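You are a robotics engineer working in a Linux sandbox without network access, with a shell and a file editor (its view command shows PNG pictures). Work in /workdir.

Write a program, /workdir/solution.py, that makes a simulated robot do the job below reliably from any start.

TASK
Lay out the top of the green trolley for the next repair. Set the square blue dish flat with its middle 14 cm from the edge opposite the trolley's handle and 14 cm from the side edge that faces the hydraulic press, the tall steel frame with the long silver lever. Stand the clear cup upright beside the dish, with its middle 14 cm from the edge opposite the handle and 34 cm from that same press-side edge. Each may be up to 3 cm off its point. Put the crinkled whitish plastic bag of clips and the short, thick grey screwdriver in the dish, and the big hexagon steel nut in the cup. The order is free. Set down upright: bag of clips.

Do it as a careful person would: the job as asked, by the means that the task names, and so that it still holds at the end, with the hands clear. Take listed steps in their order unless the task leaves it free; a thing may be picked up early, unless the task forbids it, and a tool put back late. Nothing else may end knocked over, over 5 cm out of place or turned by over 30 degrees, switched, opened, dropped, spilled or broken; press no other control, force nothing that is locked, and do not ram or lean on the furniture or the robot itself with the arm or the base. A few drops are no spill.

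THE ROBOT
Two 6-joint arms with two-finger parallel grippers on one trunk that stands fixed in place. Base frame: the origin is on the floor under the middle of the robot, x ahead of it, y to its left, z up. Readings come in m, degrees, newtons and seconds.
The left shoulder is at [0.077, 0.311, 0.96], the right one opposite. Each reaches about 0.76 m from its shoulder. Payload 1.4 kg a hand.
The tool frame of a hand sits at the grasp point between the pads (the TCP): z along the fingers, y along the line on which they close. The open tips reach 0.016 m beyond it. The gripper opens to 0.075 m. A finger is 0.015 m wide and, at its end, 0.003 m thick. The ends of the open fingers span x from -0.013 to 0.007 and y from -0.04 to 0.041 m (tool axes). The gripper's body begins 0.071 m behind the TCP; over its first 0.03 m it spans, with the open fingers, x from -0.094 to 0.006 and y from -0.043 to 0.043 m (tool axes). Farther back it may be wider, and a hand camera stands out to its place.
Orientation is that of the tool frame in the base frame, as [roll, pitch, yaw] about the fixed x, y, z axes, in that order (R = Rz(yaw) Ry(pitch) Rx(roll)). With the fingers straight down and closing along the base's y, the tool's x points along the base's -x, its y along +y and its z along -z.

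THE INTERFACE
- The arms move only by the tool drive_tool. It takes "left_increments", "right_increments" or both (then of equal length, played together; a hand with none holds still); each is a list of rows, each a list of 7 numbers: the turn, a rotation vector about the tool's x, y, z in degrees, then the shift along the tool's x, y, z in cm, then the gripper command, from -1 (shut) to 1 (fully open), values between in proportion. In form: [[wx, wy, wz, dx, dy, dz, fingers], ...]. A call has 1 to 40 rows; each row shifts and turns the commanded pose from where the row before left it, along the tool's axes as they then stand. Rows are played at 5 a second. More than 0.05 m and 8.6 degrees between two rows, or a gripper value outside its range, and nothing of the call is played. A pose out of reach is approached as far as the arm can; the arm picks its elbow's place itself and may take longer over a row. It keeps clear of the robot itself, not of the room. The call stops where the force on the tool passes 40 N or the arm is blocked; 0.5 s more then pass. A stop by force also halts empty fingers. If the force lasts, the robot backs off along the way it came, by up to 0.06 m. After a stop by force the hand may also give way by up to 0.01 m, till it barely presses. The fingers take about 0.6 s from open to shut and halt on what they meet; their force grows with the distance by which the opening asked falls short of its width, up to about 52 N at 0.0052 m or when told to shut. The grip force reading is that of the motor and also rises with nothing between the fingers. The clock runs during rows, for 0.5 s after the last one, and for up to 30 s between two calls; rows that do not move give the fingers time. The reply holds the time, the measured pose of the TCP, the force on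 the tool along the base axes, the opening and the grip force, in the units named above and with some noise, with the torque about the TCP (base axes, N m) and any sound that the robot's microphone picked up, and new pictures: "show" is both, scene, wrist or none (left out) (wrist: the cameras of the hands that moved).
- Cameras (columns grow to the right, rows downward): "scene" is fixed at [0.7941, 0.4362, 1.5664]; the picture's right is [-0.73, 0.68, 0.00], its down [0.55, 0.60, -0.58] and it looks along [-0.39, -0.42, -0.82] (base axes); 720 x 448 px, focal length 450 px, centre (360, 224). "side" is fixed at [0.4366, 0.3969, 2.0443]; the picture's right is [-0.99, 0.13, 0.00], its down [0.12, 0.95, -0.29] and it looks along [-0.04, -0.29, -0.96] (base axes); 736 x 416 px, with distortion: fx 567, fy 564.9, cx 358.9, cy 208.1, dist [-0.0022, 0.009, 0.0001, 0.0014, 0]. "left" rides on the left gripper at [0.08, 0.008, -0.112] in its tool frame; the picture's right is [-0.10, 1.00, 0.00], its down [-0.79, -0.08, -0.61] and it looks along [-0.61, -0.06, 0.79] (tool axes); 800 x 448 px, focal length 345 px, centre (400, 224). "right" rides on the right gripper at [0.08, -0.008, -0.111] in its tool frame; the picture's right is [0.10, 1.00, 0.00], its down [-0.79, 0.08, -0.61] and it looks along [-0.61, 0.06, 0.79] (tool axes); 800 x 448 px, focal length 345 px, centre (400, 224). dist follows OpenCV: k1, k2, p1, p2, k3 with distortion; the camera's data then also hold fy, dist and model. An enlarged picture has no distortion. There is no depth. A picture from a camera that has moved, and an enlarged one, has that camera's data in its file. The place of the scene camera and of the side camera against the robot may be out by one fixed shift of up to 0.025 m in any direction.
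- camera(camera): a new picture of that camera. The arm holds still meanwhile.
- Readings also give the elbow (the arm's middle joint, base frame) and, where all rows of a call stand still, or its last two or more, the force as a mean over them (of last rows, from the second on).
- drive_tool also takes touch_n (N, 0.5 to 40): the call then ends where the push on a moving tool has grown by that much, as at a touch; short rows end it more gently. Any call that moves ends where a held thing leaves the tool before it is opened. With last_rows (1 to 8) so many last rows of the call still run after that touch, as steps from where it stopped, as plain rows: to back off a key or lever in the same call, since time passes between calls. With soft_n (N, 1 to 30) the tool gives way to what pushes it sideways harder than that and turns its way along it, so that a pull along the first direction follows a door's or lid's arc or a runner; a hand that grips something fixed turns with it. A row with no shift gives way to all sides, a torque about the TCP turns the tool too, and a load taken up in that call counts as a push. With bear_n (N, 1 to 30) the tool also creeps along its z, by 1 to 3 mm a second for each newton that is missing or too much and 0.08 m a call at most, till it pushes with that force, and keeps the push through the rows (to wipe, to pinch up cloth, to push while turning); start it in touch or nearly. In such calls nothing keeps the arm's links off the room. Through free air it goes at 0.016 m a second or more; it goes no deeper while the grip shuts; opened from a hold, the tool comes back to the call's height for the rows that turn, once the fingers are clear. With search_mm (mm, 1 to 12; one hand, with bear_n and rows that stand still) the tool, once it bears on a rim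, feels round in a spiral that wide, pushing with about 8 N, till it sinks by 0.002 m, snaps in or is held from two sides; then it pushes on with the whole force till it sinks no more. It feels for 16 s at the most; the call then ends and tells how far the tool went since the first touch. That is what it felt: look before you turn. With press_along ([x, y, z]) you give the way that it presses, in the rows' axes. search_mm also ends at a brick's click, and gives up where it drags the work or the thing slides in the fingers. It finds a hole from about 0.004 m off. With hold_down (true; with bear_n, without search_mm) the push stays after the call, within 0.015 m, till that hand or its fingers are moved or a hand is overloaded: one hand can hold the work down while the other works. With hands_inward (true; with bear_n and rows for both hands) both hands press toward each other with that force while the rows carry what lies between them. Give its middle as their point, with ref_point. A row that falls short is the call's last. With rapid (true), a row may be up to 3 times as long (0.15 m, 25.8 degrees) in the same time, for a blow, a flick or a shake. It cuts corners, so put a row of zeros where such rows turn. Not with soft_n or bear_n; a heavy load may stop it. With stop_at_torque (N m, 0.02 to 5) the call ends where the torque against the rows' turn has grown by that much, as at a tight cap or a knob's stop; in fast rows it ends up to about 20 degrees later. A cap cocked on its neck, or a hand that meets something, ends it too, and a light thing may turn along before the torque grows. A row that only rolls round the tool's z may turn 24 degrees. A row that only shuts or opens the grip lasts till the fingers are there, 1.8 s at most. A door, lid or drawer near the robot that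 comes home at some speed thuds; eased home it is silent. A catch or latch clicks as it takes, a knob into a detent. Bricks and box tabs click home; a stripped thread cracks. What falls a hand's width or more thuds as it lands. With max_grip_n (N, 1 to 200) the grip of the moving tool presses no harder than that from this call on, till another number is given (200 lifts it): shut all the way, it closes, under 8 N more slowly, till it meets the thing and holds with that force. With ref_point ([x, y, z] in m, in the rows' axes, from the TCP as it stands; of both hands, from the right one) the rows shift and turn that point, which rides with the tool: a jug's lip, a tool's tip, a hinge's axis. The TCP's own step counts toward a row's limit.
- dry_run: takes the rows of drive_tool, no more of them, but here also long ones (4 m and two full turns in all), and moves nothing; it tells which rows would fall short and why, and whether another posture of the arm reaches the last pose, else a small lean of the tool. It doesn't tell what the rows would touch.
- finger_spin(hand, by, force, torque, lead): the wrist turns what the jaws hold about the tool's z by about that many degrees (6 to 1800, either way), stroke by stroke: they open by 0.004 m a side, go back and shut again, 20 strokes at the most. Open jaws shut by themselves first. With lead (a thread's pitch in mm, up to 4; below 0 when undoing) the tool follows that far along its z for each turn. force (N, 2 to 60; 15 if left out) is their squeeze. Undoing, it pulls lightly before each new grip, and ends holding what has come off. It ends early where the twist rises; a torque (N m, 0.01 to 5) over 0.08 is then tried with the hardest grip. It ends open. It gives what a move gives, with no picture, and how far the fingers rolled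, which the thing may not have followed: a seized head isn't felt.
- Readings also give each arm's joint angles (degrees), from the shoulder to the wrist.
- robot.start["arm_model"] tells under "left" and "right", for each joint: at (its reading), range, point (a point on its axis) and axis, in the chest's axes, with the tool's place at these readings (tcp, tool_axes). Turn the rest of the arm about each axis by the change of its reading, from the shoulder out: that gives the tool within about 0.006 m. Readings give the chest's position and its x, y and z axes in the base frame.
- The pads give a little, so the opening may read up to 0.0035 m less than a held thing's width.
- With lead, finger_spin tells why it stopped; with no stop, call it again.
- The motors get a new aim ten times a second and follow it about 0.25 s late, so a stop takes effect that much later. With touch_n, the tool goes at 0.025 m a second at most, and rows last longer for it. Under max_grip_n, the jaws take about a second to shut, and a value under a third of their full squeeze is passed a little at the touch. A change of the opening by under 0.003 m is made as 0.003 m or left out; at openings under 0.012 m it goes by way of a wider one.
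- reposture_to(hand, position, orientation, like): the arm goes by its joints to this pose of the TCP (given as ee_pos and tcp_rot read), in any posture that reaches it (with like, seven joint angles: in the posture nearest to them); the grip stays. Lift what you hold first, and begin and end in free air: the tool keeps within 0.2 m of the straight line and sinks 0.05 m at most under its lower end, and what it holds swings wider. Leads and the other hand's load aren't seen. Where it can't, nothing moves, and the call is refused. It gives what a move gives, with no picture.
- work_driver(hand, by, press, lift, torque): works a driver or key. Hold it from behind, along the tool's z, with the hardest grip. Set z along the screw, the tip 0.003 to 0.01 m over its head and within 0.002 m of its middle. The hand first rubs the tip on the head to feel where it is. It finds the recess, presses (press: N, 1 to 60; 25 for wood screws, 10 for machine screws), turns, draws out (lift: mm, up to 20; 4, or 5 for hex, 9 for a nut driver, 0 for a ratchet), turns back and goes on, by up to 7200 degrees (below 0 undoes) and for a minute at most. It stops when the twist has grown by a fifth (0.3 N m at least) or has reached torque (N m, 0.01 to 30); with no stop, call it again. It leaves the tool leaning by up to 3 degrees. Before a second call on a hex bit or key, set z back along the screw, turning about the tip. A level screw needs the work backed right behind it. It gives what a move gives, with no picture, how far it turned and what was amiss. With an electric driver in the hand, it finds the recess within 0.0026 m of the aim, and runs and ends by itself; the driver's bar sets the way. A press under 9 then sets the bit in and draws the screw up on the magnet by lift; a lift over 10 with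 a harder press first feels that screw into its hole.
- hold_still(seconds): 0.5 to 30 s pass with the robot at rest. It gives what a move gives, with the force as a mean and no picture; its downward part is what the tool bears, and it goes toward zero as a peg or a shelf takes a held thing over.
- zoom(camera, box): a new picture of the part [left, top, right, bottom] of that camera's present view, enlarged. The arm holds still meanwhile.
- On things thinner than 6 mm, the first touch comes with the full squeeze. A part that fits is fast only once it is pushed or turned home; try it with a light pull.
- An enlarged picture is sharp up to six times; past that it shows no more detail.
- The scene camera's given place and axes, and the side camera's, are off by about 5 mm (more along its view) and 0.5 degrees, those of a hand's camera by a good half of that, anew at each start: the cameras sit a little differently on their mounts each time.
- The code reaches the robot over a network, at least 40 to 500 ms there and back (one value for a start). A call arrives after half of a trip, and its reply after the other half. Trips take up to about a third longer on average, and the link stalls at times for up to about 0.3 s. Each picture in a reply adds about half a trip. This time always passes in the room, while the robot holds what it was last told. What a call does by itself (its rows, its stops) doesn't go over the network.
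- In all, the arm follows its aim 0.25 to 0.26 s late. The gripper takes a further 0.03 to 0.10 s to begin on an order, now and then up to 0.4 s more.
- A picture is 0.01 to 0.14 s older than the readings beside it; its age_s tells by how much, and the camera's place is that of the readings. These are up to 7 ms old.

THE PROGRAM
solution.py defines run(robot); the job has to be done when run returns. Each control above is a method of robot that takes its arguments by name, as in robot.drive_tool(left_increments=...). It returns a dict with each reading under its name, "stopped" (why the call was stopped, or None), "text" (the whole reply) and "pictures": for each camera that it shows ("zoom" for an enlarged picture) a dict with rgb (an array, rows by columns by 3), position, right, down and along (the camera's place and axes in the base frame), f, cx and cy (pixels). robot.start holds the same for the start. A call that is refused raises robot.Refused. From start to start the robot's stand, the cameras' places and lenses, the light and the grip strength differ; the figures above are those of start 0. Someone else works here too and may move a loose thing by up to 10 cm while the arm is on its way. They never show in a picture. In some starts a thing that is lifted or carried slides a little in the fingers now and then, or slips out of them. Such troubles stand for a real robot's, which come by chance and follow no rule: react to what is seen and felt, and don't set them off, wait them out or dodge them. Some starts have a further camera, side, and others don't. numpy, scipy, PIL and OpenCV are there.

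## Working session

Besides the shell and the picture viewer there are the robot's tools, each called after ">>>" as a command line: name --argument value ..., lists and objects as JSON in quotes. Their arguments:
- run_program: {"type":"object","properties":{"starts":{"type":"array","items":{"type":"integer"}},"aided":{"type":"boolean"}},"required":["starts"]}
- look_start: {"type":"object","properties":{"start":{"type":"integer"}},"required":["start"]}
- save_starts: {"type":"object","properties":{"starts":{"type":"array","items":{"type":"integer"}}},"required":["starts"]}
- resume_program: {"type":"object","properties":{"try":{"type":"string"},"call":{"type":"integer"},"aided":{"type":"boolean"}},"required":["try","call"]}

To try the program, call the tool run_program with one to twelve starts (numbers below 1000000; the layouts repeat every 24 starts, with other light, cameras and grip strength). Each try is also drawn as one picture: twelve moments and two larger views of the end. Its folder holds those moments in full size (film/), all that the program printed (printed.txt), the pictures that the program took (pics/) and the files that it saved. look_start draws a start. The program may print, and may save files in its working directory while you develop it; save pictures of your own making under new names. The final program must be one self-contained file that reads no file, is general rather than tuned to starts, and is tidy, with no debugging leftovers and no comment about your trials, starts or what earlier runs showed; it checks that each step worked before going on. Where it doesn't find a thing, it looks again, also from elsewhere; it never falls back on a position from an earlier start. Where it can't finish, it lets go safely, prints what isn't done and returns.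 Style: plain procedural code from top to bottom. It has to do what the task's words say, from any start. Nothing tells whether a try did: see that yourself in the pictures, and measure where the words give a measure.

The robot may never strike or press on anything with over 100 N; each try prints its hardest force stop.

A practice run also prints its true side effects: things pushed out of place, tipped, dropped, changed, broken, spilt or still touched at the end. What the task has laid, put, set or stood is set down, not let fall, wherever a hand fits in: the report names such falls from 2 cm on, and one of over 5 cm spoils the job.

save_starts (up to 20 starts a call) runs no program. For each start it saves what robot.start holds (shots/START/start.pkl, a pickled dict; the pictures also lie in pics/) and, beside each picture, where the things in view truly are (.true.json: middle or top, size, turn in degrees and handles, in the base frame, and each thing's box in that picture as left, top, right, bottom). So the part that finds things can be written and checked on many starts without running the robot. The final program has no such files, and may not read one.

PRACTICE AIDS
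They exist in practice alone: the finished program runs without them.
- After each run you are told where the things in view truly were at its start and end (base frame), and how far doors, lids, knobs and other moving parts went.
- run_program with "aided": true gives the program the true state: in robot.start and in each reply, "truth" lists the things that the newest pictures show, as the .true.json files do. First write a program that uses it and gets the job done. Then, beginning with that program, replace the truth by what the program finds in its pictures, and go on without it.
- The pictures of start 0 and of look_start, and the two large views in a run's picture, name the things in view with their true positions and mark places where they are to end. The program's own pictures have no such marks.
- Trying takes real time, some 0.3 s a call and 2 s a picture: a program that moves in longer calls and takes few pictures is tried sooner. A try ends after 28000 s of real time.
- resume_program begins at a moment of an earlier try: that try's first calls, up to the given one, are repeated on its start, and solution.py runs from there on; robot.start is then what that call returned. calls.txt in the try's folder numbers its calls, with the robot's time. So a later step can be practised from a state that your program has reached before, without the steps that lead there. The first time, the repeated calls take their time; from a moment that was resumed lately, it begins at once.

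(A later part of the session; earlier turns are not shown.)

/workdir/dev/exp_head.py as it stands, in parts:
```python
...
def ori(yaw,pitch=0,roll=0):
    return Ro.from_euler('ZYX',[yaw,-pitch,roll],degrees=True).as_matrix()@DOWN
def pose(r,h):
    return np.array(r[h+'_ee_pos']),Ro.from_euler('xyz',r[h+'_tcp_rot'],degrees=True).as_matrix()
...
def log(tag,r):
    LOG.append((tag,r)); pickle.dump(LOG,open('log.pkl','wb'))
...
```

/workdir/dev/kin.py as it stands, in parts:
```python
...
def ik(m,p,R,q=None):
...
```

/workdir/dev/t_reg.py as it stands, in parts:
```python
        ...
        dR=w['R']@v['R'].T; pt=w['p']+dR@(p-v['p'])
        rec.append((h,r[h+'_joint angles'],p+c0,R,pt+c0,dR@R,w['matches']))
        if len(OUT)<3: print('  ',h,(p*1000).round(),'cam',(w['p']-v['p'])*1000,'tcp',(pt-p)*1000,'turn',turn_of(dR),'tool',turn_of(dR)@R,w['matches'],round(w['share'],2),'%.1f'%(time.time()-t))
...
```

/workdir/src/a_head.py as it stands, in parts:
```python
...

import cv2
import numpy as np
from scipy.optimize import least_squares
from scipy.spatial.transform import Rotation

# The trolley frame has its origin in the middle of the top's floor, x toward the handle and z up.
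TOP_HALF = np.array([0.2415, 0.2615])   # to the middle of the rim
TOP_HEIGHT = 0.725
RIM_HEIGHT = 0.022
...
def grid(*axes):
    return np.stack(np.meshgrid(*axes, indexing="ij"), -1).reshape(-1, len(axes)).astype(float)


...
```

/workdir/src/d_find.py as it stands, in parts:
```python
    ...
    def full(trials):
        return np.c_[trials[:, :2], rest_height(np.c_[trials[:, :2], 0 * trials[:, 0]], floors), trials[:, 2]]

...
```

```bash
cd /workdir && cat src/c_shapes.py src/d_find.py dev/t_find.py
```

```text
# ---------------------------------------------------------------- shapes

def box_ring(x0, x1, y0, y1, z):
    return np.array([[x0, y0, z], [x1, y0, z], [x1, y1, z], [x0, y1, z]])


def round_ring(rx, ry, z, corners=24):
    angles = np.arange(corners) * 2 * np.pi / corners
    return np.c_[rx * np.cos(angles), ry * np.sin(angles), np.full(corners, z)]


def rod(stations, height):
    """Rings along x, from (x, radius) pairs, about an axis at this height."""
    return np.array([round_ring(r, r, x, 12)[:, [2, 0, 1]] + height * UP for x, r in stations])


def skin(rings, step):
    """Points about one step apart on the surface that joins a stack of rings."""
    points = []
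    for low, high in zip(rings[:-1], rings[1:]):
        for ring in np.linspace(low, high, 2 + int(np.linalg.norm(high - low, axis=1).max() / step)):
            for a, b in zip(ring, np.roll(ring, -1, 0)):
                points.append(np.linspace(a, b, 1 + int(np.linalg.norm(b - a) / step), endpoint=False))
    return np.vstack(points)


def bag_rings():
    levels = np.array([-1, -0.9, -0.7, -0.4, 0, 0.4, 0.7, 0.9, 1])
    widths = np.maximum(1 - np.abs(levels) ** 2.2, 0.05) ** (1 / 2.2)
    return np.array([round_ring(0.067 * w, 0.0255 * w ** 0.7, 0.051 * (1 + z)) for z, w in zip(levels, widths)])


def on_its_side(rings, middle, half_width):
    return (rings - middle * UP) @ turn([90, 0, 0]).T + half_width * UP


# Each shape is a list of convex parts, each part a stack of rings; z = 0 is what it rests on.
DISH_HALF, DISH_HEIGHT, DISH_FLOOR = 0.1, 0.025, 0.003
CUP_FOOT, CUP_MOUTH, CUP_HEIGHT = 0.036, 0.042, 0.1
NUT_RADIUS, NUT_HEIGHT = 0.0165, 0.027
SHAPES = {
    "dish": [np.array([box_ring(-0.099, 0.099, -0.099, 0.099, z) for z in (0, DISH_HEIGHT)])],
    "cup": [np.array([round_ring(CUP_FOOT, CUP_FOOT, 0), round_ring(CUP_MOUTH, CUP_MOUTH, CUP_HEIGHT)])],
    "bag": [bag_rings()],
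    "screwdriver": [rod([(-0.0725, 0.014), (-0.064, 0.0205), (-0.012, 0.0205), (0.028, 0.016), (0.0325, 0.01)], 0.018),
                    rod([(0.0325, 0.0025), (0.0725, 0.0025)], 0.018)],
    "nut": [np.array([round_ring(r, r, z, 6) for r, z in
                      ((NUT_RADIUS, 0), (NUT_RADIUS, NUT_HEIGHT), (0.008, NUT_HEIGHT))])],
    "carton": [np.array([box_ring(-0.065, 0.065, -0.031, 0.031, z) for z in (0, 0.09)])],
}
SKINS = {name: np.vstack([skin(part, 0.003) for part in parts]) for name, parts in SHAPES.items()}


def placed(points, place):
    """Points of a shape at a place (x, y, z, heading), or at each of a stack of places."""
    place = np.asarray(place, float)
    return points @ np.swapaxes(yawed(place[..., 3]), -1, -2) + place[..., None, :3]


def hand_parts(gap):
    """The fingers, the body, the wrist and the camera on its stalk, in the tool frame."""
    sections = [(0.016, -0.007, 0, 0.003), (-0.011, -0.030, 0, 0.008), (-0.034, -0.049, 0.001, 0.017),
                (-0.047, -0.067, 0.002, 0.024), (-0.058, -0.094, 0.003, 0.031), (-0.072, -0.094, 0.003, 0.031)]
    fingers = [np.array([box_ring(back, 0.007, side * (gap / 2 + inner), side * (gap / 2 + outer), z)
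                         for z, back, inner, outer in sections]) for side in (-1, 1)]
    body = np.array([box_ring(-0.094, 0.007, -0.044, 0.044, z) for z in (-0.063, -0.095)])
    wrist = np.array([round_ring(r, r, z, 12) - [0.044, 0, 0] for r, z in ((0.033, -0.095), (0.045, -0.25))])
    camera = rod([(-0.01, 0.008), (0.065, 0.008), (0.07, 0.022), (0.102, 0.022)], -0.124)
    return fingers + [body, wrist, camera]


# ---------------------------------------------------------------- finding the things

def silhouette(view, parts, grow=0):
    """Mask of what these convex point sets cover in the view."""
    mask = np.zeros(view["light"].shape, np.uint8)
    for points in parts:
        pixels = project(view, points.reshape(-1, 3))
        pixels = pixels[pixels[:, 0] > -1e4]
        if len(pixels) > 2:
            cv2.fillConvexPoly(mask, cv2.convexHull(np.int32(np.clip(pixels, -9e3, 9e3).round())), 1)
    return cv2.dilate(mask, np.ones((2 * grow + 1,) * 2)) > 0


def thing_parts(thing):
    return [placed(part.reshape(-1, 3), thing["place"]) for part in SHAPES[thing["shape"]]]


def walls(half_x, half_y, height, place):
    foot = placed(box_ring(-half_x, half_x, -half_y, half_y, 0), place)
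    return [np.array([a, b, a + height * UP, b + height * UP]) for a, b in zip(foot, np.roll(foot, 1, 0))]


def add_colours(view, robot_parts):
    """Adds to a placed view how blue, yellow and pale its pixels are, and where the robot hides the top."""
    def ramp(value, width):
        return np.clip(0.5 + value / width, 0, 1)

    _, g_b, light = view["paint"]
    view["blue"] = ramp(view["g_r"] - view["g_b"] - 0.4, 0.3)
    view["yellow"] = ramp(view["g_b"] - 1.0, 0.4)
    view["lit"] = ramp(view["light"] - light + 1.15, 0.3)
    view["pale"] = ramp(0.68 * g_b - view["g_b"], 0.4 * g_b) * (1 - view["blue"])
    view["hidden"] = silhouette(view, robot_parts, 4)
    inside = [box_ring(-TOP_HALF[0], TOP_HALF[0], -TOP_HALF[1], TOP_HALF[1], z) for z in (0, RIM_HEIGHT)]
    cells = np.vstack([skin(np.array(inside), 0.02), grid(*(np.linspace(-h, h, 20) for h in TOP_HALF), [0])])
    view["over top"] = silhouette(view, [cells])
    return view


def evidence(view, name, others):
    """Per pixel, from 1 (the colour of this thing) through 0 (no telling) to -1 (bare background)."""
    rim = silhouette(view, walls(*TOP_HALF, RIM_HEIGHT, [0, 0, 0, 0]))
    if name == "dish":
        says = view["blue"] * view["over top"] - (1 - view["blue"]) * (1 - view["pale"]) * (1 - view["yellow"]) * ~rim
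    elif name == "carton":
        says = view["yellow"] - (1 - view["yellow"]) * (1 - view["pale"]) * view["lit"] * ~rim
    else:
        if "dish" in others:
            rim |= silhouette(view, walls(DISH_HALF, DISH_HALF, DISH_HEIGHT, others["dish"]["place"]))
        says = (view["pale"] * view["lit"] - (1 - view["pale"]) * (1 - view["yellow"]) * ~rim) * view["over top"]
        known = [part for other, thing in others.items() if other not in (name, "dish")
                 for part in thing_parts(thing)]
        says = np.where(silhouette(view, known, 2), np.minimum(says, 0), says)
    return np.float32(says * ~view["hidden"])


def outline(view, shape, place):
    """Points of a shape that make its outline in the view, and the way outward at each (pixels a metre)."""
    points, outward = [np.zeros((0, 3))], [np.zeros((0, 2))]
    for part in SHAPES[shape]:
        corners = part.reshape(-1, 3)
        pixels = project(view, placed(corners, place))
        if (pixels[:, 0] <= -1e4).any():
            continue
        hull = cv2.convexHull(np.float32(pixels), returnPoints=False).ravel()
        scale = view["f"] / ((place[:3] - view["p"]) @ view["R"][:, 2])
        lengths = np.r_[0, np.linalg.norm(pixels[np.roll(hull, -1)] - pixels[hull], axis=1).cumsum()]
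        stops = np.arange(0, lengths[-1], max(0.004 * scale, lengths[-1] / 120))
        k = np.searchsorted(lengths, stops, "right") - 1
        a, b = hull[k], np.roll(hull, -1)[k]
        share = ((stops - lengths[k]) / np.diff(lengths)[k])[:, None]
        points.append(corners[a] * (1 - share) + corners[b] * share)
        outward.append((pixels[b] - pixels[a])[:, ::-1] * [1, -1] / np.diff(lengths)[k, None] * scale)
    return np.vstack(points), np.vstack(outward)


def cup_mouth(view, places):
    """How well a thin bright ring, the cup's mouth, shows at each place."""
    step = max(0.003, 2.2 * np.linalg.norm(view["p"] - places[0, :3]) / view["f"])
    inner, on, outer = (project(view, placed(round_ring(r, r, CUP_HEIGHT, 36), places))
                        for r in CUP_MOUTH - 0.001 + np.array([-step, 0, step]))
    shine = view["light"] - view["g_b"]
    ridge = sample(shine, on) - np.maximum(sample(shine, inner), sample(shine, outer))
    return (np.clip(ridge / 0.15, -0.3, 1) * sample(~view["hidden"], on)).mean(-1)


def nut_face(view, places, says):
    """How well a bright ring round a dark hole, the nut's upper face, shows at each place."""
    hole, face, off = (project(view, placed(round_ring(r, r, NUT_HEIGHT, 6), places))
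                       for r in (0.0035, 0.0135, 0.02))
    flats = project(view, placed(round_ring(0.0115, 0.0115, NUT_HEIGHT, 12)[1::2], places))
    beyond = project(view, placed(round_ring(0.017, 0.017, NUT_HEIGHT, 12)[1::2], places))
    ring = np.concatenate([face, flats], -2)
    depth = sample(view["light"], ring) - sample(view["light"], hole).mean(-1, keepdims=True)
    bright = sample(says, ring)
    edge = bright.mean(-1) - sample(says, np.concatenate([off, beyond], -2)).mean(-1)
    return (np.clip(depth / 1.2, 0, 1) * np.maximum(bright, 0)).mean(-1) + 0.15 * edge


def rest_height(places, others):
    """The height of what lies under each place: the top's floor or the dish's."""
    if "dish" not in others:
        return np.zeros(len(places))
    dish = others["dish"]["place"]
    return DISH_FLOOR * (np.abs((places[:, :3] - dish[:3]) @ yawed(dish[3]))[:, :2].max(1) < DISH_HALF)


def fit_thing(views, name, shape, others, around=None):
    """The place where a shape best matches the views, anywhere on the top or around an earlier place."""
    says = [evidence(view, name, others) for view in views]
    body = SHAPES[shape][0].reshape(-1, 3)
    middle = (body.min(0) + body.max(0)) / 2
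    spots = SKINS[shape][np.random.default_rng(0).choice(len(SKINS[shape]), 60)]
    spots = middle + (spots - middle) * np.linspace(0.6, 1, 60)[:, None]
    period = {"dish": 90, "cup": 1, "nut": 60, "screwdriver": 360}.get(shape, 180)
    step = {"cup": 0.003, "nut": 0.003}.get(shape, 0.01)
    headings = [0] if shape in ("cup", "nut") else np.arange(0, period, 15)
    cells = grid(*(np.arange(-half + 0.01, half, step) for half in TOP_HALF))
    if around is not None:
        cells = cells[np.linalg.norm(cells - around[:2], axis=1) < 0.13]
    floors = {key: value for key, value in others.items() if key != name}

    def full(trials):
        return np.c_[trials[:, :2], rest_height(np.c_[trials[:, :2], 0 * trials[:, 0]], floors), trials[:, 2]]

    def rough(trials):
        places = full(trials)
        if shape == "nut":
            return sum(nut_face(view, places, image) for view, image in zip(views, says))
        points = placed(spots, places)
        return sum(sample(image, project(view, points)).mean(-1) + (2 * cup_mouth(view, places) if shape == "cup" else 0)
                   for view, image in zip(views, says))

    def close(trials, outlines, reaches):
        places, marks = full(trials), []
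        for view, image, (points, outward) in zip(views, says, outlines):
            if shape == "nut":
                marks.append(nut_face(view, places, image))
            elif len(points):
                pixels = project(view, placed(points, places))
                edge = np.mean([sample(image, pixels - r * outward) - sample(image, pixels + r * outward)
                                for r in reaches], (0, 2)) / 2
                marks.append(0.5 * edge + cup_mouth(view, places) if shape == "cup" else edge)
            else:
                marks.append(np.zeros(len(places)))
        return np.array(marks)

    trials = np.vstack([np.c_[cells, np.full(len(cells), heading)] for heading in headings])
    values = np.concatenate([rough(chunk) for chunk in np.array_split(trials, 1 + len(trials) // 5000)])
    starts = [trials[values.argmax()]]
    if shape == "screwdriver":
        along = 0.04 * np.array([np.cos(np.radians(starts[0][2])), np.sin(np.radians(starts[0][2]))])
        starts.append(starts[0] + [*-along, 180])
    weights = np.array([1 / np.sqrt(np.linalg.norm(view["p"] - [*starts[0][:2], 0.04])) for view in views])
    fits = []
    for best in starts:
        for reaches, spread in (((0.002, 0.005, 0.01), step * 0.6), ((0.0015, 0.003), 0.002)):
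            outlines = [outline(view, shape, full(best[None])[0]) for view in views]
            best, value = climb(lambda t: weights @ close(t, outlines, reaches), best,
                                [spread, spread, 20 if shape == "nut" else 0 if shape == "cup" else spread * 1200], 7, 80)
        fits.append((value, best, close(best[None], outlines, reaches)[:, 0]))
    _, best, marks = max(fits, key=lambda fit: fit[0])
    return {"shape": shape, "place": full(best[None])[0], "marks": marks}


import pickle,time,sys,glob
exec(''.join(open(f'src/{n}.py').read() for n in ('a_head','b_views','c_shapes','d_find')))
sys.path.insert(0,'dev')
from exp_head import pose
np.set_printoptions(precision=1,suppress=True,linewidth=220)
NM={'dish':'weight tray','cup':'mixing cup','bag':'bag of clips','screwdriver':'stubby screwdriver','nut':'nut','carton':'open carton'}
def overlay(v,things):
    im=np.zeros((448,800,3),np.uint8); r=v['rgb'].astype(np.uint8).copy(); r[v['hidden']]//=2; im[:r.shape[0],:r.shape[1]]=r
    for n,t in things.items():
        for P in thing_parts(t):
            u=project(v,P)
            if u.min()>-5000: cv2.polylines(im,[cv2.convexHull(np.int32(u*16))],True,(255,0,255),1,cv2.LINE_AA,4)
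    return im
ims=[]
for f in sorted(glob.glob('runs/005*/log.pkl')):
    L=pickle.load(open(f,'rb')); s=L[0][1]
    c0=np.array([t for t in s['truth'] if t['name']=='tool trolley top tray'][0]['top'])
    V=[fit_rim(in_frame(make_view(L[k][1]['pictures']['zoom']),c0,0))[0] for k in (1,2)]
    fm={'pattern':np.zeros(map_points().shape[:2],np.float32),'known':np.zeros(map_points().shape[:2],bool)}
    extend_map(fm,V[1]); V[0]=register(fm,V[0],0.01,0.7); extend_map(fm,V[0])
    V=[add_colours(v,[]) for v in V]
    v=in_frame(make_view(s['pictures']['right']),c0,0); w=register(fm,v,0.012,4)
    p,R=pose(s,'right'); p=p-c0; dR=w['R']@v['R'].T; pt=w['p']+dR@(p-v['p'])
    V.append(add_colours(w,[q.reshape(-1,3)@(dR@R).T+pt for q in hand_parts(0.075)[:3]]))
    V=[V[i] for i in eval(sys.argv[1])]
    things={}; print(f)
    for n in ('dish','carton','cup','nut','bag','screwdriver','bag'):
        t0=time.time(); things[n]=t=fit_thing(V,n,n,things)
        tr=[x for x in s['truth'] if x['name']==NM[n] and 'centre' in x]
        if tr: print('   %-12s'%n,(t['place'][:2]+c0[:2]-tr[0]['centre'][:2])*1000,'yaw %.1f'%t['place'][3],np.round(t['marks']*100),'%.1fs'%(time.time()-t0))
    ims+= [overlay(v,things) for v in V]
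cv2.imwrite('dev/t.png',np.vstack([np.hstack(ims[i:i+2]) for i in (1,4,16)])[...,::-1]) if len(ims)>17 else 0
```

```bash
cd /workdir && cat dev/exp_head.py dev/kin.py dev/t_off.py; cat solution.py
```

```text
import numpy as np, pickle, time
from scipy.spatial.transform import Rotation as Ro
DOWN=np.diag([-1.,1,-1])
def rot(v): return Ro.from_rotvec(v).as_matrix()
def ori(yaw,pitch=0,roll=0):
    return Ro.from_euler('ZYX',[yaw,-pitch,roll],degrees=True).as_matrix()@DOWN
def pose(r,h):
    return np.array(r[h+'_ee_pos']),Ro.from_euler('xyz',r[h+'_tcp_rot'],degrees=True).as_matrix()
def rows_to(p0,R0,p1,R1,g,step=0.03,ang=7):
    rv=Ro.from_matrix(R0.T@R1).as_rotvec()
    n=int(max(1,np.ceil(np.linalg.norm(p1-p0)/step),np.ceil(np.degrees(np.linalg.norm(rv))/ang)))
    out=[]
    for i in range(n):
        R=R0@Ro.from_rotvec(rv*i/n).as_matrix()
        out.append([*np.degrees(rv/n),*(R.T@(p1-p0)/n*100),g])
    return [[float(x) for x in r] for r in out]
def proj(c,P):
    d=np.array(P)-c['position']
    return c['cx']+c['f']*d@c['right']/(d@c['along']),c['cy']+c['f']*d@c['down']/(d@c['along']),d@c['along']
LOG=[]
def log(tag,r):
    LOG.append((tag,r)); pickle.dump(LOG,open('log.pkl','wb'))
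def zoom(robot,cam,P,size,tag=''):
    c=robot.start['pictures'][cam]
    u,v,z=proj(c,P); s=c['f']*size/z/2
    H,W=c['rgb'].shape[:2]
    box=[max(0,u-s*W/H),max(0,v-s),min(W,u+s*W/H),min(H,v+s)]
    r=robot.zoom(camera=cam,box=[int(b) for b in box]); log('zoom '+cam+' '+tag,r)
    return r
CMD={}
def go(robot,h,p,R,g,step=0.03,**kw):
    p=np.array(p,float)
    if h not in CMD: CMD[h]=pose(robot.start,h)
    r=robot.drive_tool(**{h+'_increments':rows_to(*CMD[h],p,R,g,step)},**kw)
    CMD[h]=(p,R); P,Q=pose(r,h)
    print(h,'t',r['clock'],'cmd',p.round(4),'err mm',((P-p)*1000).round(1),'deg',Ro.from_matrix(Q@R.T).as_rotvec(degrees=True).round(1),'F',r[h+'_contact_force'],'gap',r[h+'_finger_gap'],r[h+'_grip_force'],r['stopped'],[l for l in r['text'].split('\n') if 'reach' in l or 'sound' in l or 'hear' in l])
    log('go '+h,r)
    return r
import numpy as np, pickle
from scipy.spatial.transform import Rotation as Ro
J=[0,1,3,4,5,6]
def rot(v): return Ro.from_rotvec(v).as_matrix()
def fk(m,q):
    R=np.eye(3); t=np.zeros(3); ax=[];pt=[]
    for j,a in zip(J,q):
        w=np.array(m['axis'][j]); w=w/np.linalg.norm(w); p=np.array(m['point'][j])
        ax.append(R@w); pt.append(R@p+t)
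        Q=rot(w*np.radians(a-m['at'][j]))
        t=R@(p-Q@p)+t; R=R@Q
    ch=np.array([0,0,0.96])
    return R@np.array(m['tcp'])+t+ch,R@np.array(m['tool_axes']).T,np.array(ax),np.array(pt)+ch
def ik(m,p,R,q=None):
    lo,hi=np.array(m['range'])[J].T
    q=np.array(m['at'])[J] if q is None else np.array(q,float)
    for i in range(60):
        P,Q,ax,pt=fk(m,q)
        e=np.r_[p-P,0.2*Ro.from_matrix(R@Q.T).as_rotvec()]
        if np.linalg.norm(e)<2e-4: break
        Jm=np.vstack([np.cross(ax,P-pt).T,0.2*ax.T])
        d=np.degrees(np.linalg.solve(Jm.T@Jm+2e-4*np.eye(6),Jm.T@e))
        q=np.clip(q+d*min(1,20/np.abs(d).max()),lo,hi)
    return q,np.linalg.norm(e),np.minimum(q-lo,hi-q)
DOWN=np.diag([-1.,1,-1])
def ori(yaw,pitch=0,roll=0):
    return Ro.from_euler('ZYX',[yaw,-pitch,roll],degrees=True).as_matrix()@DOWN
if __name__=='__main__':
    s=pickle.load(open('/workdir/shots/2/start.pkl','rb')); M=s['arm_model']
    np.set_printoptions(precision=3,suppress=True,linewidth=200)
    print(fk(M['right'],[39.7, 28.4, 65.5, 86.4, 89.8, -49.8])[:2])
    for name,h,P in [('bag','right',(0.499,-0.151,0.80)),('bag far','right',(0.6,-0.151,0.80)),('screw','right',(0.46,-0.228,0.745)),('nut','right',(0.34,-0.1,0.745)),('cup','right',(0.6,-0.12,0.81)),('cupL','left',(0.6,-0.04,0.81)),('cupgoal','right',(0.405,-0.035,0.81)),('bag in dish','right',(0.405,0.125,0.85)),('bag in dish2','right',(0.405,0.205,0.85)),('screw in dish','right',(0.385,0.115,0.75)),('dish','left',(0.55,0.12,0.745)),('dish goal','left',(0.305,0.165,0.745)),('dish L wall','left',(0.65,0.22,0.745))]:
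        print(name,h,P)
        for yaw in (-90,-45,0,45,90,135):
            out=[]
            for pitch in (-10,0,10,20,30,40,50):
                q,e,mg=ik(M[h],np.array(P),ori(yaw,pitch))
                out.append('%3d/%3d'%(mg[2],np.delete(mg,2).min()) if e<1e-3 else '   -   ')
            print('   yaw',yaw,' '.join(out))
import pickle,sys,numpy as np
sys.path.insert(0,'dev')
from kin import *
from scipy.optimize import least_squares
np.set_printoptions(precision=1,suppress=True,linewidth=220)
OUT=pickle.load(open('dev/reg.pkl','rb'))
for mode in (0,1):
  ALL=[]
  for f,M,rec in OUT:
    for h in ('right','left'):
        rows=[];b=[]
        for hh,q,p,R,pt,Rt,n in rec:
            if hh!=h: continue
            P,Q,ax,pts=fk(M[h],np.array(q)[J])
            Jm=np.vstack([np.cross(ax,P-pts).T*np.pi/180*1000,ax.T])
            A=np.hstack([Jm,np.vstack([np.eye(3),np.zeros((3,3))]),np.vstack([R,np.zeros((3,3))]),np.vstack([np.zeros((3,3)),R])])
            reach=np.cross(P-pts,[0,0,-1])
            A=np.hstack([A,Jm[:,1:4]*(reach*ax).sum(1)[1:4]*mode])
            rows.append(A); b.append(np.r_[(pt-p)*1000,Ro.from_matrix(Rt@R.T).as_rotvec(degrees=True)])
        w=np.array([1/1.5]*3+[1/0.3]*3); prior=np.r_[[2.5]*6,[3]*3,[3]*3,[1.0]*3,[3]*3]
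        def solve(idx):
            A=np.vstack([rows[i]*w[:,None] for i in idx]+[np.diag(1/prior)]); y=np.r_[np.concatenate([b[i]*w for i in idx]),np.zeros(len(prior))]
            return np.linalg.lstsq(A,y,rcond=None)[0]
        x=solve(range(len(b)))
        res=np.array([bb-A@x for A,bb in zip(rows,b)])
        pred=np.array([b[i]-rows[i]@solve(range(i)) for i in range(1,len(b))])
        ALL.append(pred)
        if mode==1: print(f[5:16],h,x,'res',res.std(0),'pred',np.abs(pred).max(0))
  print(mode,np.vstack(ALL).std(0))
import numpy as np, pickle, time
from scipy.spatial.transform import Rotation as Ro
DOWN=np.diag([-1.,1,-1])
def rot(v): return Ro.from_rotvec(v).as_matrix()
def ori(yaw,pitch=0,roll=0):
    return Ro.from_euler('ZYX',[yaw,-pitch,roll],degrees=True).as_matrix()@DOWN
def pose(r,h):
    return np.array(r[h+'_ee_pos']),Ro.from_euler('xyz',r[h+'_tcp_rot'],degrees=True).as_matrix()
def rows_to(p0,R0,p1,R1,g,step=0.03,ang=7):
    rv=Ro.from_matrix(R0.T@R1).as_rotvec()
    n=int(max(1,np.ceil(np.linalg.norm(p1-p0)/step),np.ceil(np.degrees(np.linalg.norm(rv))/ang)))
    out=[]
    for i in range(n):
        R=R0@Ro.from_rotvec(rv*i/n).as_matrix()
        out.append([*np.degrees(rv/n),*(R.T@(p1-p0)/n*100),g])
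    return [[float(x) for x in r] for r in out]
def proj(c,P):
    d=np.array(P)-c['position']
    return c['cx']+c['f']*d@c['right']/(d@c['along']),c['cy']+c['f']*d@c['down']/(d@c['along']),d@c['along']
LOG=[]
def log(tag,r):
    LOG.append((tag,r)); pickle.dump(LOG,open('log.pkl','wb'))
def zoom(robot,cam,P,size,tag=''):
    c=robot.start['pictures'][cam]
    u,v,z=proj(c,P); s=c['f']*size/z/2
    H,W=c['rgb'].shape[:2]
    box=[max(0,u-s*W/H),max(0,v-s),min(W,u+s*W/H),min(H,v+s)]
    r=robot.zoom(camera=cam,box=[int(b) for b in box]); log('zoom '+cam+' '+tag,r)
    return r
CMD={}
def go(robot,h,p,R,g,step=0.03,**kw):
    p=np.array(p,float)
    if h not in CMD: CMD[h]=pose(robot.start,h)
    r=robot.drive_tool(**{h+'_increments':rows_to(*CMD[h],p,R,g,step)},**kw)
    CMD[h]=(p,R); P,Q=pose(r,h)
    print(h,'t',r['clock'],'cmd',p.round(4),'err mm',((P-p)*1000).round(1),'deg',Ro.from_matrix(Q@R.T).as_rotvec(degrees=True).round(1),'F',r[h+'_contact_force'],'gap',r[h+'_finger_gap'],r[h+'_grip_force'],r['stopped'],[l for l in r['text'].split('\n') if 'reach' in l or 'sound' in l or 'hear' in l])
    log('go '+h,r)
    return r
def tz(robot,cam,c0):
    c=robot.start['pictures'][cam]; H,W=c['rgb'].shape[:2]
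    uv=np.array([proj(c,c0+[a*0.27,b*0.29,z])[:2] for a in(-1,1) for b in (-1,1) for z in (0,0.08)])
    box=[int(x) for x in np.clip(np.r_[uv.min(0),uv.max(0)],0,[W,H,W,H])]
    r=robot.zoom(camera=cam,box=box); log('zoom '+cam,r); print(box,r['text'],r['pictures']['zoom']['rgb'].shape)
def show(r):
    print('    ',[(t['name'][:9],t['centre'],t['yaw']) for t in r['truth'] if 'foot_top_z' in t and 'troll' not in t['name'] and 'pad' not in t['name']])
def run(robot):
    log('start',robot.start)
    c0=np.array([t for t in robot.start['truth'] if t['name']=='tool trolley top tray'][0]['top'])
    for cam in ('scene','side'):
        if cam in robot.start['pictures']: tz(robot,cam,c0)
    for p,o in (([-0.17,-0.135,0.2],(0,0)),([-0.175,-0.135,0.07],(0,10)),([-0.11,-0.2,0.12],(0,10)),([-0.08,-0.135,0.14],(0,25)),([0.0,-0.1,0.15],(20,30)),([-0.1,0.05,0.15],(45,25)),([-0.1,0.1,0.05],(45,30)),([-0.1,0.05,0.16],(45,25)),([-0.25,-0.25,0.26],(0,0))):
        show(go(robot,'right',c0+p,ori(*o),1,show='wrist'))
    for p,o in (([-0.2,0.2,0.22],(-20,0)),([-0.06,0.13,0.12],(-60,15)),([-0.03,0.13,0.06],(-90,15)),([-0.2,0.13,0.05],(-90,15)),([-0.25,0.25,0.26],(-20,0))):
        show(go(robot,'left',c0+p,ori(*o),1,show='wrist'))
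    for cam in ('scene','side'):
        if cam in robot.start['pictures']: tz(robot,cam,c0)
```

View /workdir/start0/pics/000_scene.png

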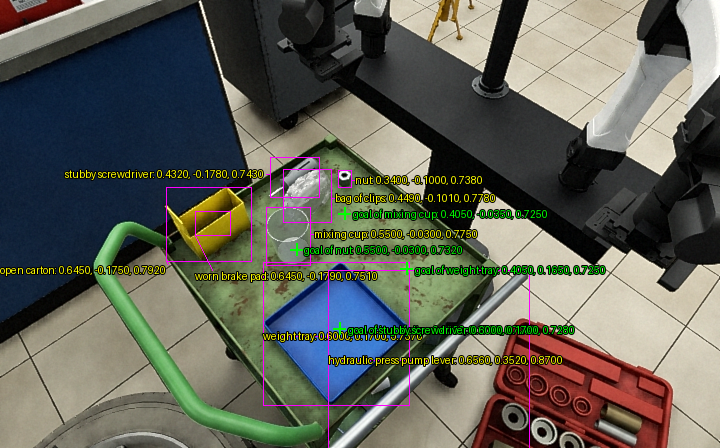

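View /workdir/start0/pics/000_side.png

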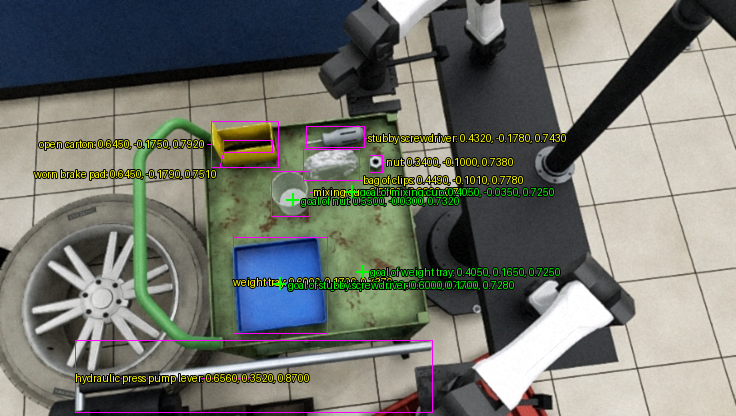

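```bash
cd /workdir && python3 - <<'E'
import re
s=open('src/d_find.py').read()
s=s.replace("stops = np.arange(0, lengths[-1], max(0.004 * scale, lengths[-1] / 120))","stops = np.linspace(0, lengths[-1], int(np.clip(lengths[-1] / (0.004 * scale), 8, 120)), endpoint=False)")
open('src/d_find.py','w').write(s)
E
python3 dev/t_find.py "[0,1,2]"
```

```text
runs/005_start0/log.pkl
   dish         [0.4 0.4] yaw -0.2 [63. 43. 26.] 0.2s
   carton       [ 1.3 -0.6] yaw 2.5 [47. 30. 40.] 0.3s
   cup          [-0.6 -0.3] yaw 0.0 [116. 101.  60.] 0.9s
   nut          [-0.1  0. ] yaw -26.3 [124. 126. 129.] 0.3s
   bag          [-3.9  0.7] yaw -2.2 [18. 41. 61.] 0.3s
   screwdriver  [ 0.5 -0.6] yaw 4.2 [41. 67. 63.] 0.6s
   bag          [-3.3  0.8] yaw -2.2 [17. 42. 61.] 0.3s
runs/005_start1/log.pkl
   dish         [-0.1 -0.2] yaw -0.5 [55. 58. 22.] 0.2s
   cup          [-0.3  0.4] yaw 0.0 [111. 114. 108.] 1.1s
   nut          [-0.2  1. ] yaw -28.1 [125. 125. 129.] 0.3s
   bag          [0.6 2.4] yaw -0.1 [45. 29. 57.] 0.4s
   screwdriver  [0.5 0.2] yaw 364.0 [70. 48. 56.] 0.8s
   bag          [0.7 2.4] yaw -0.0 [45. 29. 57.] 0.4s
runs/005_start11/log.pkl
   dish         [0.9 1.9] yaw -0.5 [71. 37. 26.] 0.2s
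   cup          [-0.8  0.7] yaw 0.0 [119.  93.  77.] 0.8s
   nut          [-0.2  0.5] yaw -30.5 [129. 124. 130.] 0.3s
   bag          [1.8 1.1] yaw 4.1 [67. 47. 60.] 0.3s
   screwdriver  [0.5 0.5] yaw 4.0 [86. 64. 72.] 0.6s
   bag          [2.  1.2] yaw 4.1 [67. 47. 60.] 0.3s
runs/005_start14/log.pkl
   dish         [-0.7 -0.1] yaw -0.2 [73. 57. 14.] 0.2s
   cup          [-0.2  0.2] yaw 0.0 [130. 118.  89.] 0.9s
   nut          [-0.9  1.2] yaw -29.8 [117. 129. 129.] 0.3s
   bag          [-0.3  2.1] yaw -0.0 [43. 41. 57.] 0.4s
   screwdriver  [0.3 0.3] yaw 3.8 [68. 77. 53.] 0.7s
   bag          [-0.2  2.3] yaw -0.4 [44. 40. 56.] 0.3s
runs/005_start22/log.pkl
   dish         [ 1.5 -2.1] yaw -0.2 [44. 32. 14.] 0.2s
   carton       [0.3 5.1] yaw 3.7 [16. 47. 25.] 0.3s
   cup          [-0.9  0.1] yaw 0.0 [128.  61.  91.] 1.0s
   nut          [-0. -1.] yaw -24.9 [120. 123. 129.] 0.3s
   bag          [2.3 0.4] yaw 4.2 [27. 45. 55.] 0.4s
   screwdriver  [0.7 0.2] yaw 4.3 [20. 57. 64.] 0.7s
   bag          [2.4 0.4] yaw 4.0 [23. 46. 54.] 0.3s
runs/005_start6/log.pkl
   dish         [ 0.5 -1.4] yaw 0.0 [52. 46. 23.] 0.2s
   carton       [1.1 5.1] yaw 4.1 [11. 38. 35.] 0.4s
   cup          [-0.8  0.7] yaw 0.0 [102. 105.  45.] 0.9s
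   nut          [0.1 0.8] yaw -28.5 [117. 128. 128.] 0.3s
   bag          [-4.8  0.5] yaw -1.7 [12. 32. 60.] 0.3s
   screwdriver  [0.9 0.2] yaw 4.1 [ 2. 70. 60.] 0.7s
   bag          [-4.8  0.5] yaw -1.7 [ 8. 32. 60.] 0.3s
runs/005_start8/log.pkl
   dish         [-0.4  1.1] yaw -0.1 [86. 48. 18.] 0.2s
   carton       [1.9 3. ] yaw 4.7 [20. 39. 29.] 0.4s
   cup          [-0.5  0.3] yaw 0.0 [128. 106.  54.] 1.0s
   nut          [-0.2  0. ] yaw -37.2 [124. 124. 129.] 0.3s
   bag          [2.1 1.5] yaw 4.0 [59. 30. 54.] 0.4s
   screwdriver  [0.7 0.3] yaw 4.1 [80. 52. 67.] 0.7s
   bag          [-6.8  0.7] yaw 178.3 [40. 20. 64.] 0.3s
runs/005_start9/log.pkl
   dish         [ 0.2 -1.4] yaw 0.3 [52. 41. 21.] 0.2s
   carton       [0.  4.1] yaw 3.0 [14. 43. 37.] 0.4s
   cup          [-0.7  0.2] yaw 0.0 [122.  82.  41.] 1.0s
   nut          [-0.8  0.7] yaw -32.9 [124. 121. 128.] 0.3s
   bag          [-3.1  0.9] yaw -3.2 [21. 41. 56.] 0.4s
   screwdriver  [ 0.4 -0.3] yaw 4.7 [15. 57. 60.] 0.7s
   bag          [-3.4  0.9] yaw -3.2 [14. 41. 56.] 0.3s
```

View /workdir/dev/t.png

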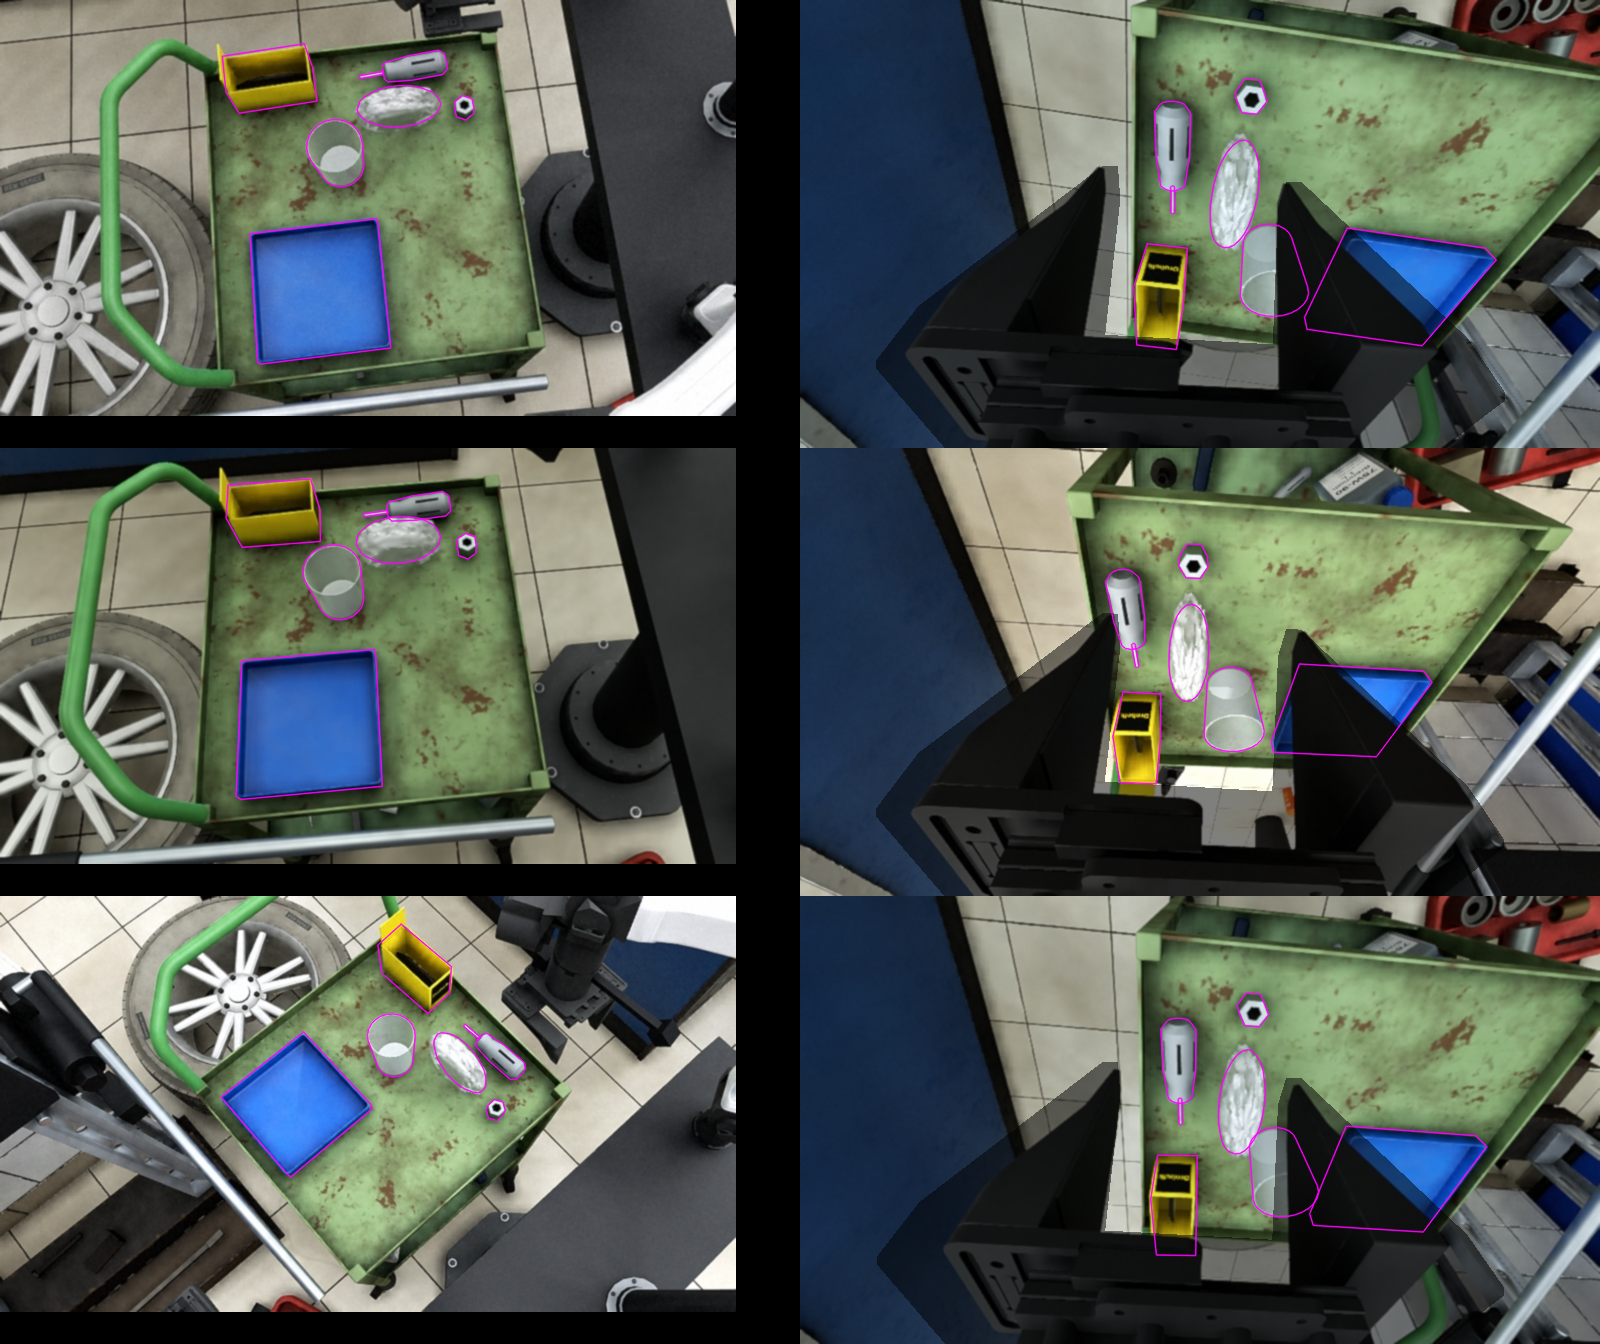

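```bash
cd /workdir && cat > dev/t_lag.py <<'E'
import pickle,sys,glob,numpy as np
sys.path.insert(0,'dev')
from kin import *
from exp_head import pose
np.set_printoptions(precision=2,suppress=True,linewidth=220)
RP=(([-0.17,-0.135,0.2],(0,0)),([-0.175,-0.135,0.07],(0,10)),([-0.11,-0.2,0.12],(0,10)),([-0.08,-0.135,0.14],(0,25)),([0.0,-0.1,0.15],(20,30)),([-0.1,0.05,0.15],(45,25)),([-0.1,0.1,0.05],(45,30)),([-0.1,0.05,0.16],(45,25)),([-0.25,-0.25,0.26],(0,0)))
LP=(([-0.2,0.2,0.22],(-20,0)),([-0.06,0.13,0.12],(-60,15)),([-0.03,0.13,0.06],(-90,15)),([-0.2,0.13,0.05],(-90,15)),([-0.25,0.25,0.26],(-20,0)))
import matplotlib; matplotlib.use('Agg'); import matplotlib.pyplot as plt
fig,ax=plt.subplots(2,6,figsize=(20,9))
for n,f in enumerate(sorted(glob.glob('runs/005*/log.pkl'))):
    L=pickle.load(open(f,'rb')); s=L[0][1]
    c0=np.array([t for t in s['truth'] if t['name']=='tool trolley top tray'][0]['top'])
    for hi,(h,PP) in enumerate((('right',RP),('left',LP))):
        m=s['arm_model'][h]; rs=[r for t,r in L if t=='go '+h]
        p0,R0=pose(s,h); X=[];Y=[]
        for (p,o),r in zip(PP,rs):
            p=c0+p; R=ori(*o); q=np.array(r[h+'_joint angles'])[J]
            if 'out of reach' in r['text']: break
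            qc,e,_=ik(m,p,R,q); qr,_,_=ik(m,*pose(r,h),q)
            qb,_,_=ik(m,p+(p0-p)*0.3,Ro.from_rotvec(0.3*Ro.from_matrix(R0@R.T).as_rotvec()).as_matrix()@R,q)
            X.append(qc-qb);Y.append(qc-qr); p0,R0=p,R
        X=np.array(X);Y=np.array(Y)
        for j in range(6): ax[hi,j].plot(X[:,j],Y[:,j],'o',ms=4); ax[hi,j].grid(True)
plt.tight_layout(); plt.savefig('dev/t.png',dpi=80)
E
python3 dev/t_lag.py; python3 - <<'E'
import pickle,numpy as np
for i in range(0,40,3):
    s=pickle.load(open(f'/workdir/shots/{i}/start.pkl','rb')); print(i,s['left_ee_pos'],s['left_tcp_rot'],s['right_ee_pos'],s['right_tcp_rot'])
print(s['arm_model']['right'])
print([k for k in s])
E
```

```text
0 [0.2606, 0.4626, 1.0144] [179.3, 0.1, -179.9] [0.3059, -0.1322, 1.0172] [179.4, 0.2, -179.9]
3 [0.2637, 0.4657, 1.0159] [179.6, 0.2, -179.9] [0.2567, -0.0928, 1.0159] [-179.9, 0.1, -179.8]
6 [0.2619, 0.4665, 1.0155] [179.2, -0.1, -179.8] [0.2946, -0.155, 1.0167] [179.4, 0.1, -179.8]
9 [0.2601, 0.4626, 1.0143] [179.4, -0.2, -179.9] [0.2945, -0.1534, 1.0156] [179.8, -0.3, -179.8]
12 [0.2763, 0.4426, 1.0153] [179.8, 0.3, -179.8] [0.2813, -0.1776, 1.016] [179.7, -0.2, -179.9]
15 [0.277, 0.4422, 1.0146] [179.3, 0.0, -179.8] [0.297, -0.1501, 1.0163] [179.6, 0.0, -179.8]
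18 [0.2772, 0.442, 1.0142] [179.4, 0.0, -179.8] [0.2846, -0.1752, 1.0161] [-179.6, 0.2, -179.7]
21 [0.278, 0.4429, 1.0142] [179.2, 0.1, -179.9] [0.2771, -0.1857, 1.0162] [179.7, 0.0, 179.8]
24 [0.2607, 0.4625, 1.0147] [179.3, 0.2, -179.9] [0.2518, -0.1044, 1.0165] [179.6, 0.1, -179.9]
27 [0.2626, 0.466, 1.0157] [179.2, -0.1, -179.9] [0.3011, -0.1415, 1.0164] [179.7, -0.2, -179.8]
30 [0.2595, 0.4628, 1.0139] [179.2, -0.3, -179.9] [0.2531, -0.0995, 1.017] [179.4, 0.0, -179.9]
33 [0.2602, 0.4627, 1.0142] [179.4, -0.2, -179.9] [0.2554, -0.0959, 1.0164] [-179.8, 0.1, -179.8]
36 [0.2756, 0.4444, 1.0145] [179.3, -0.1, -179.8] [0.2969, -0.1496, 1.016] [179.7, -0.1, -179.8]
39 [0.2774, 0.443, 1.0141] [179.2, 0.0, -179.8] [0.2917, -0.1674, 1.0192] [179.7, 1.0, -179.9]
{'at': [25.84, 7.03, 0.0, 88.05, 83.92, 90.2, 25.69], 'range': [[-148.0, 173.0], [-88.0, 118.0], [0.0, 0.0], [2.0, 175.0], [-88.0, 88.0], [2.0, 178.0], [-118.0, 118.0]], 'point': [[0.06, -0.3, -0.0409], [0.078, -0.2913, 0.0], [0.078, -0.2913, 0.0], [0.1071, -0.2772, 0.262], [0.3315, -0.1685, 0.3001], [0.3682, -0.1508, 0.2268], [0.3333, -0.1678, 0.1908]], 'axis': [[0.0, 0.0, 1.0], [-0.4358, 0.9001, 0.0], [0.0, 0.0, 0.0], [-0.4358, 0.9001, 0.0], [-0.4358, 0.9001, 0.0], [-0.8999, -0.4357, -0.0176], [0.0174, 0.0044, -0.9998]], 'slides': [False, False, False, False, False, False, False], 'tcp': [0.2916, -0.1674, 0.0591], 'tool_axes': [[-0.9998, -0.0025, -0.0174], [-0.0026, 1.0, 0.0044], [0.0174, 0.0044, -0.9998]]}
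['stopped', 'text', 'clock', 'left_ee_pos', 'left_tcp_rot', 'left_contact_force', 'left_wrist_torque', 'left_finger_gap', 'left_grip_force', 'left_joint angles', 'left_elbow', 'right_ee_pos', 'right_tcp_rot', 'right_contact_force', 'right_wrist_torque', 'right_finger_gap', 'right_grip_force', 'right_joint angles', 'right_elbow', 'chest position', 'chest axes', 'pictures', 'arm_model']Traceback (most recent call last):
  File "/workdir/dev/t_lag.py", line 8, in <module>
    import matplotlib; matplotlib.use('Agg'); import matplotlib.pyplot as plt
    ^^^^^^^^^^^^^^^^^
ModuleNotFoundError: No module named 'matplotlib'
```

```bash
cd /workdir && python3 - <<'E'
s=open('dev/t_lag.py').read()
s=s.replace("import matplotlib; matplotlib.use('Agg'); import matplotlib.pyplot as plt\nfig,ax=plt.subplots(2,6,figsize=(20,9))\n","import cv2\nim=np.full((800,1800,3),255,np.uint8)\nCOL=[(255,0,0),(0,160,0),(0,0,255),(0,160,160),(160,0,160),(160,160,0),(0,0,0),(120,120,255)]\nfor hi in range(2):\n  for j in range(6):\n    cv2.rectangle(im,(j*300,hi*400),(j*300+300,hi*400+400),(0,0,0)); cv2.line(im,(j*300+150,hi*400),(j*300+150,hi*400+400),(180,)*3)\n    for k in range(-2,3): cv2.line(im,(j*300,hi*400+200-k*80),(j*300+300,hi*400+200-k*80),(200,)*3)\n")
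s=s.replace("for j in range(6): ax[hi,j].plot(X[:,j],Y[:,j],'o',ms=4); ax[hi,j].grid(True)","for j in range(6):\n            for x,y in zip(X[:,j],Y[:,j]): cv2.circle(im,(int(j*300+150+np.clip(x*15,-145,145)),int(hi*400+200-y*80)),3,COL[n],-1)")
s=s.replace("plt.tight_layout(); plt.savefig('dev/t.png',dpi=80)","cv2.imwrite('dev/t.png',im)")
open('dev/t_lag.py','w').write(s)
E
python3 dev/t_lag.py
```

```text
(no output)
```

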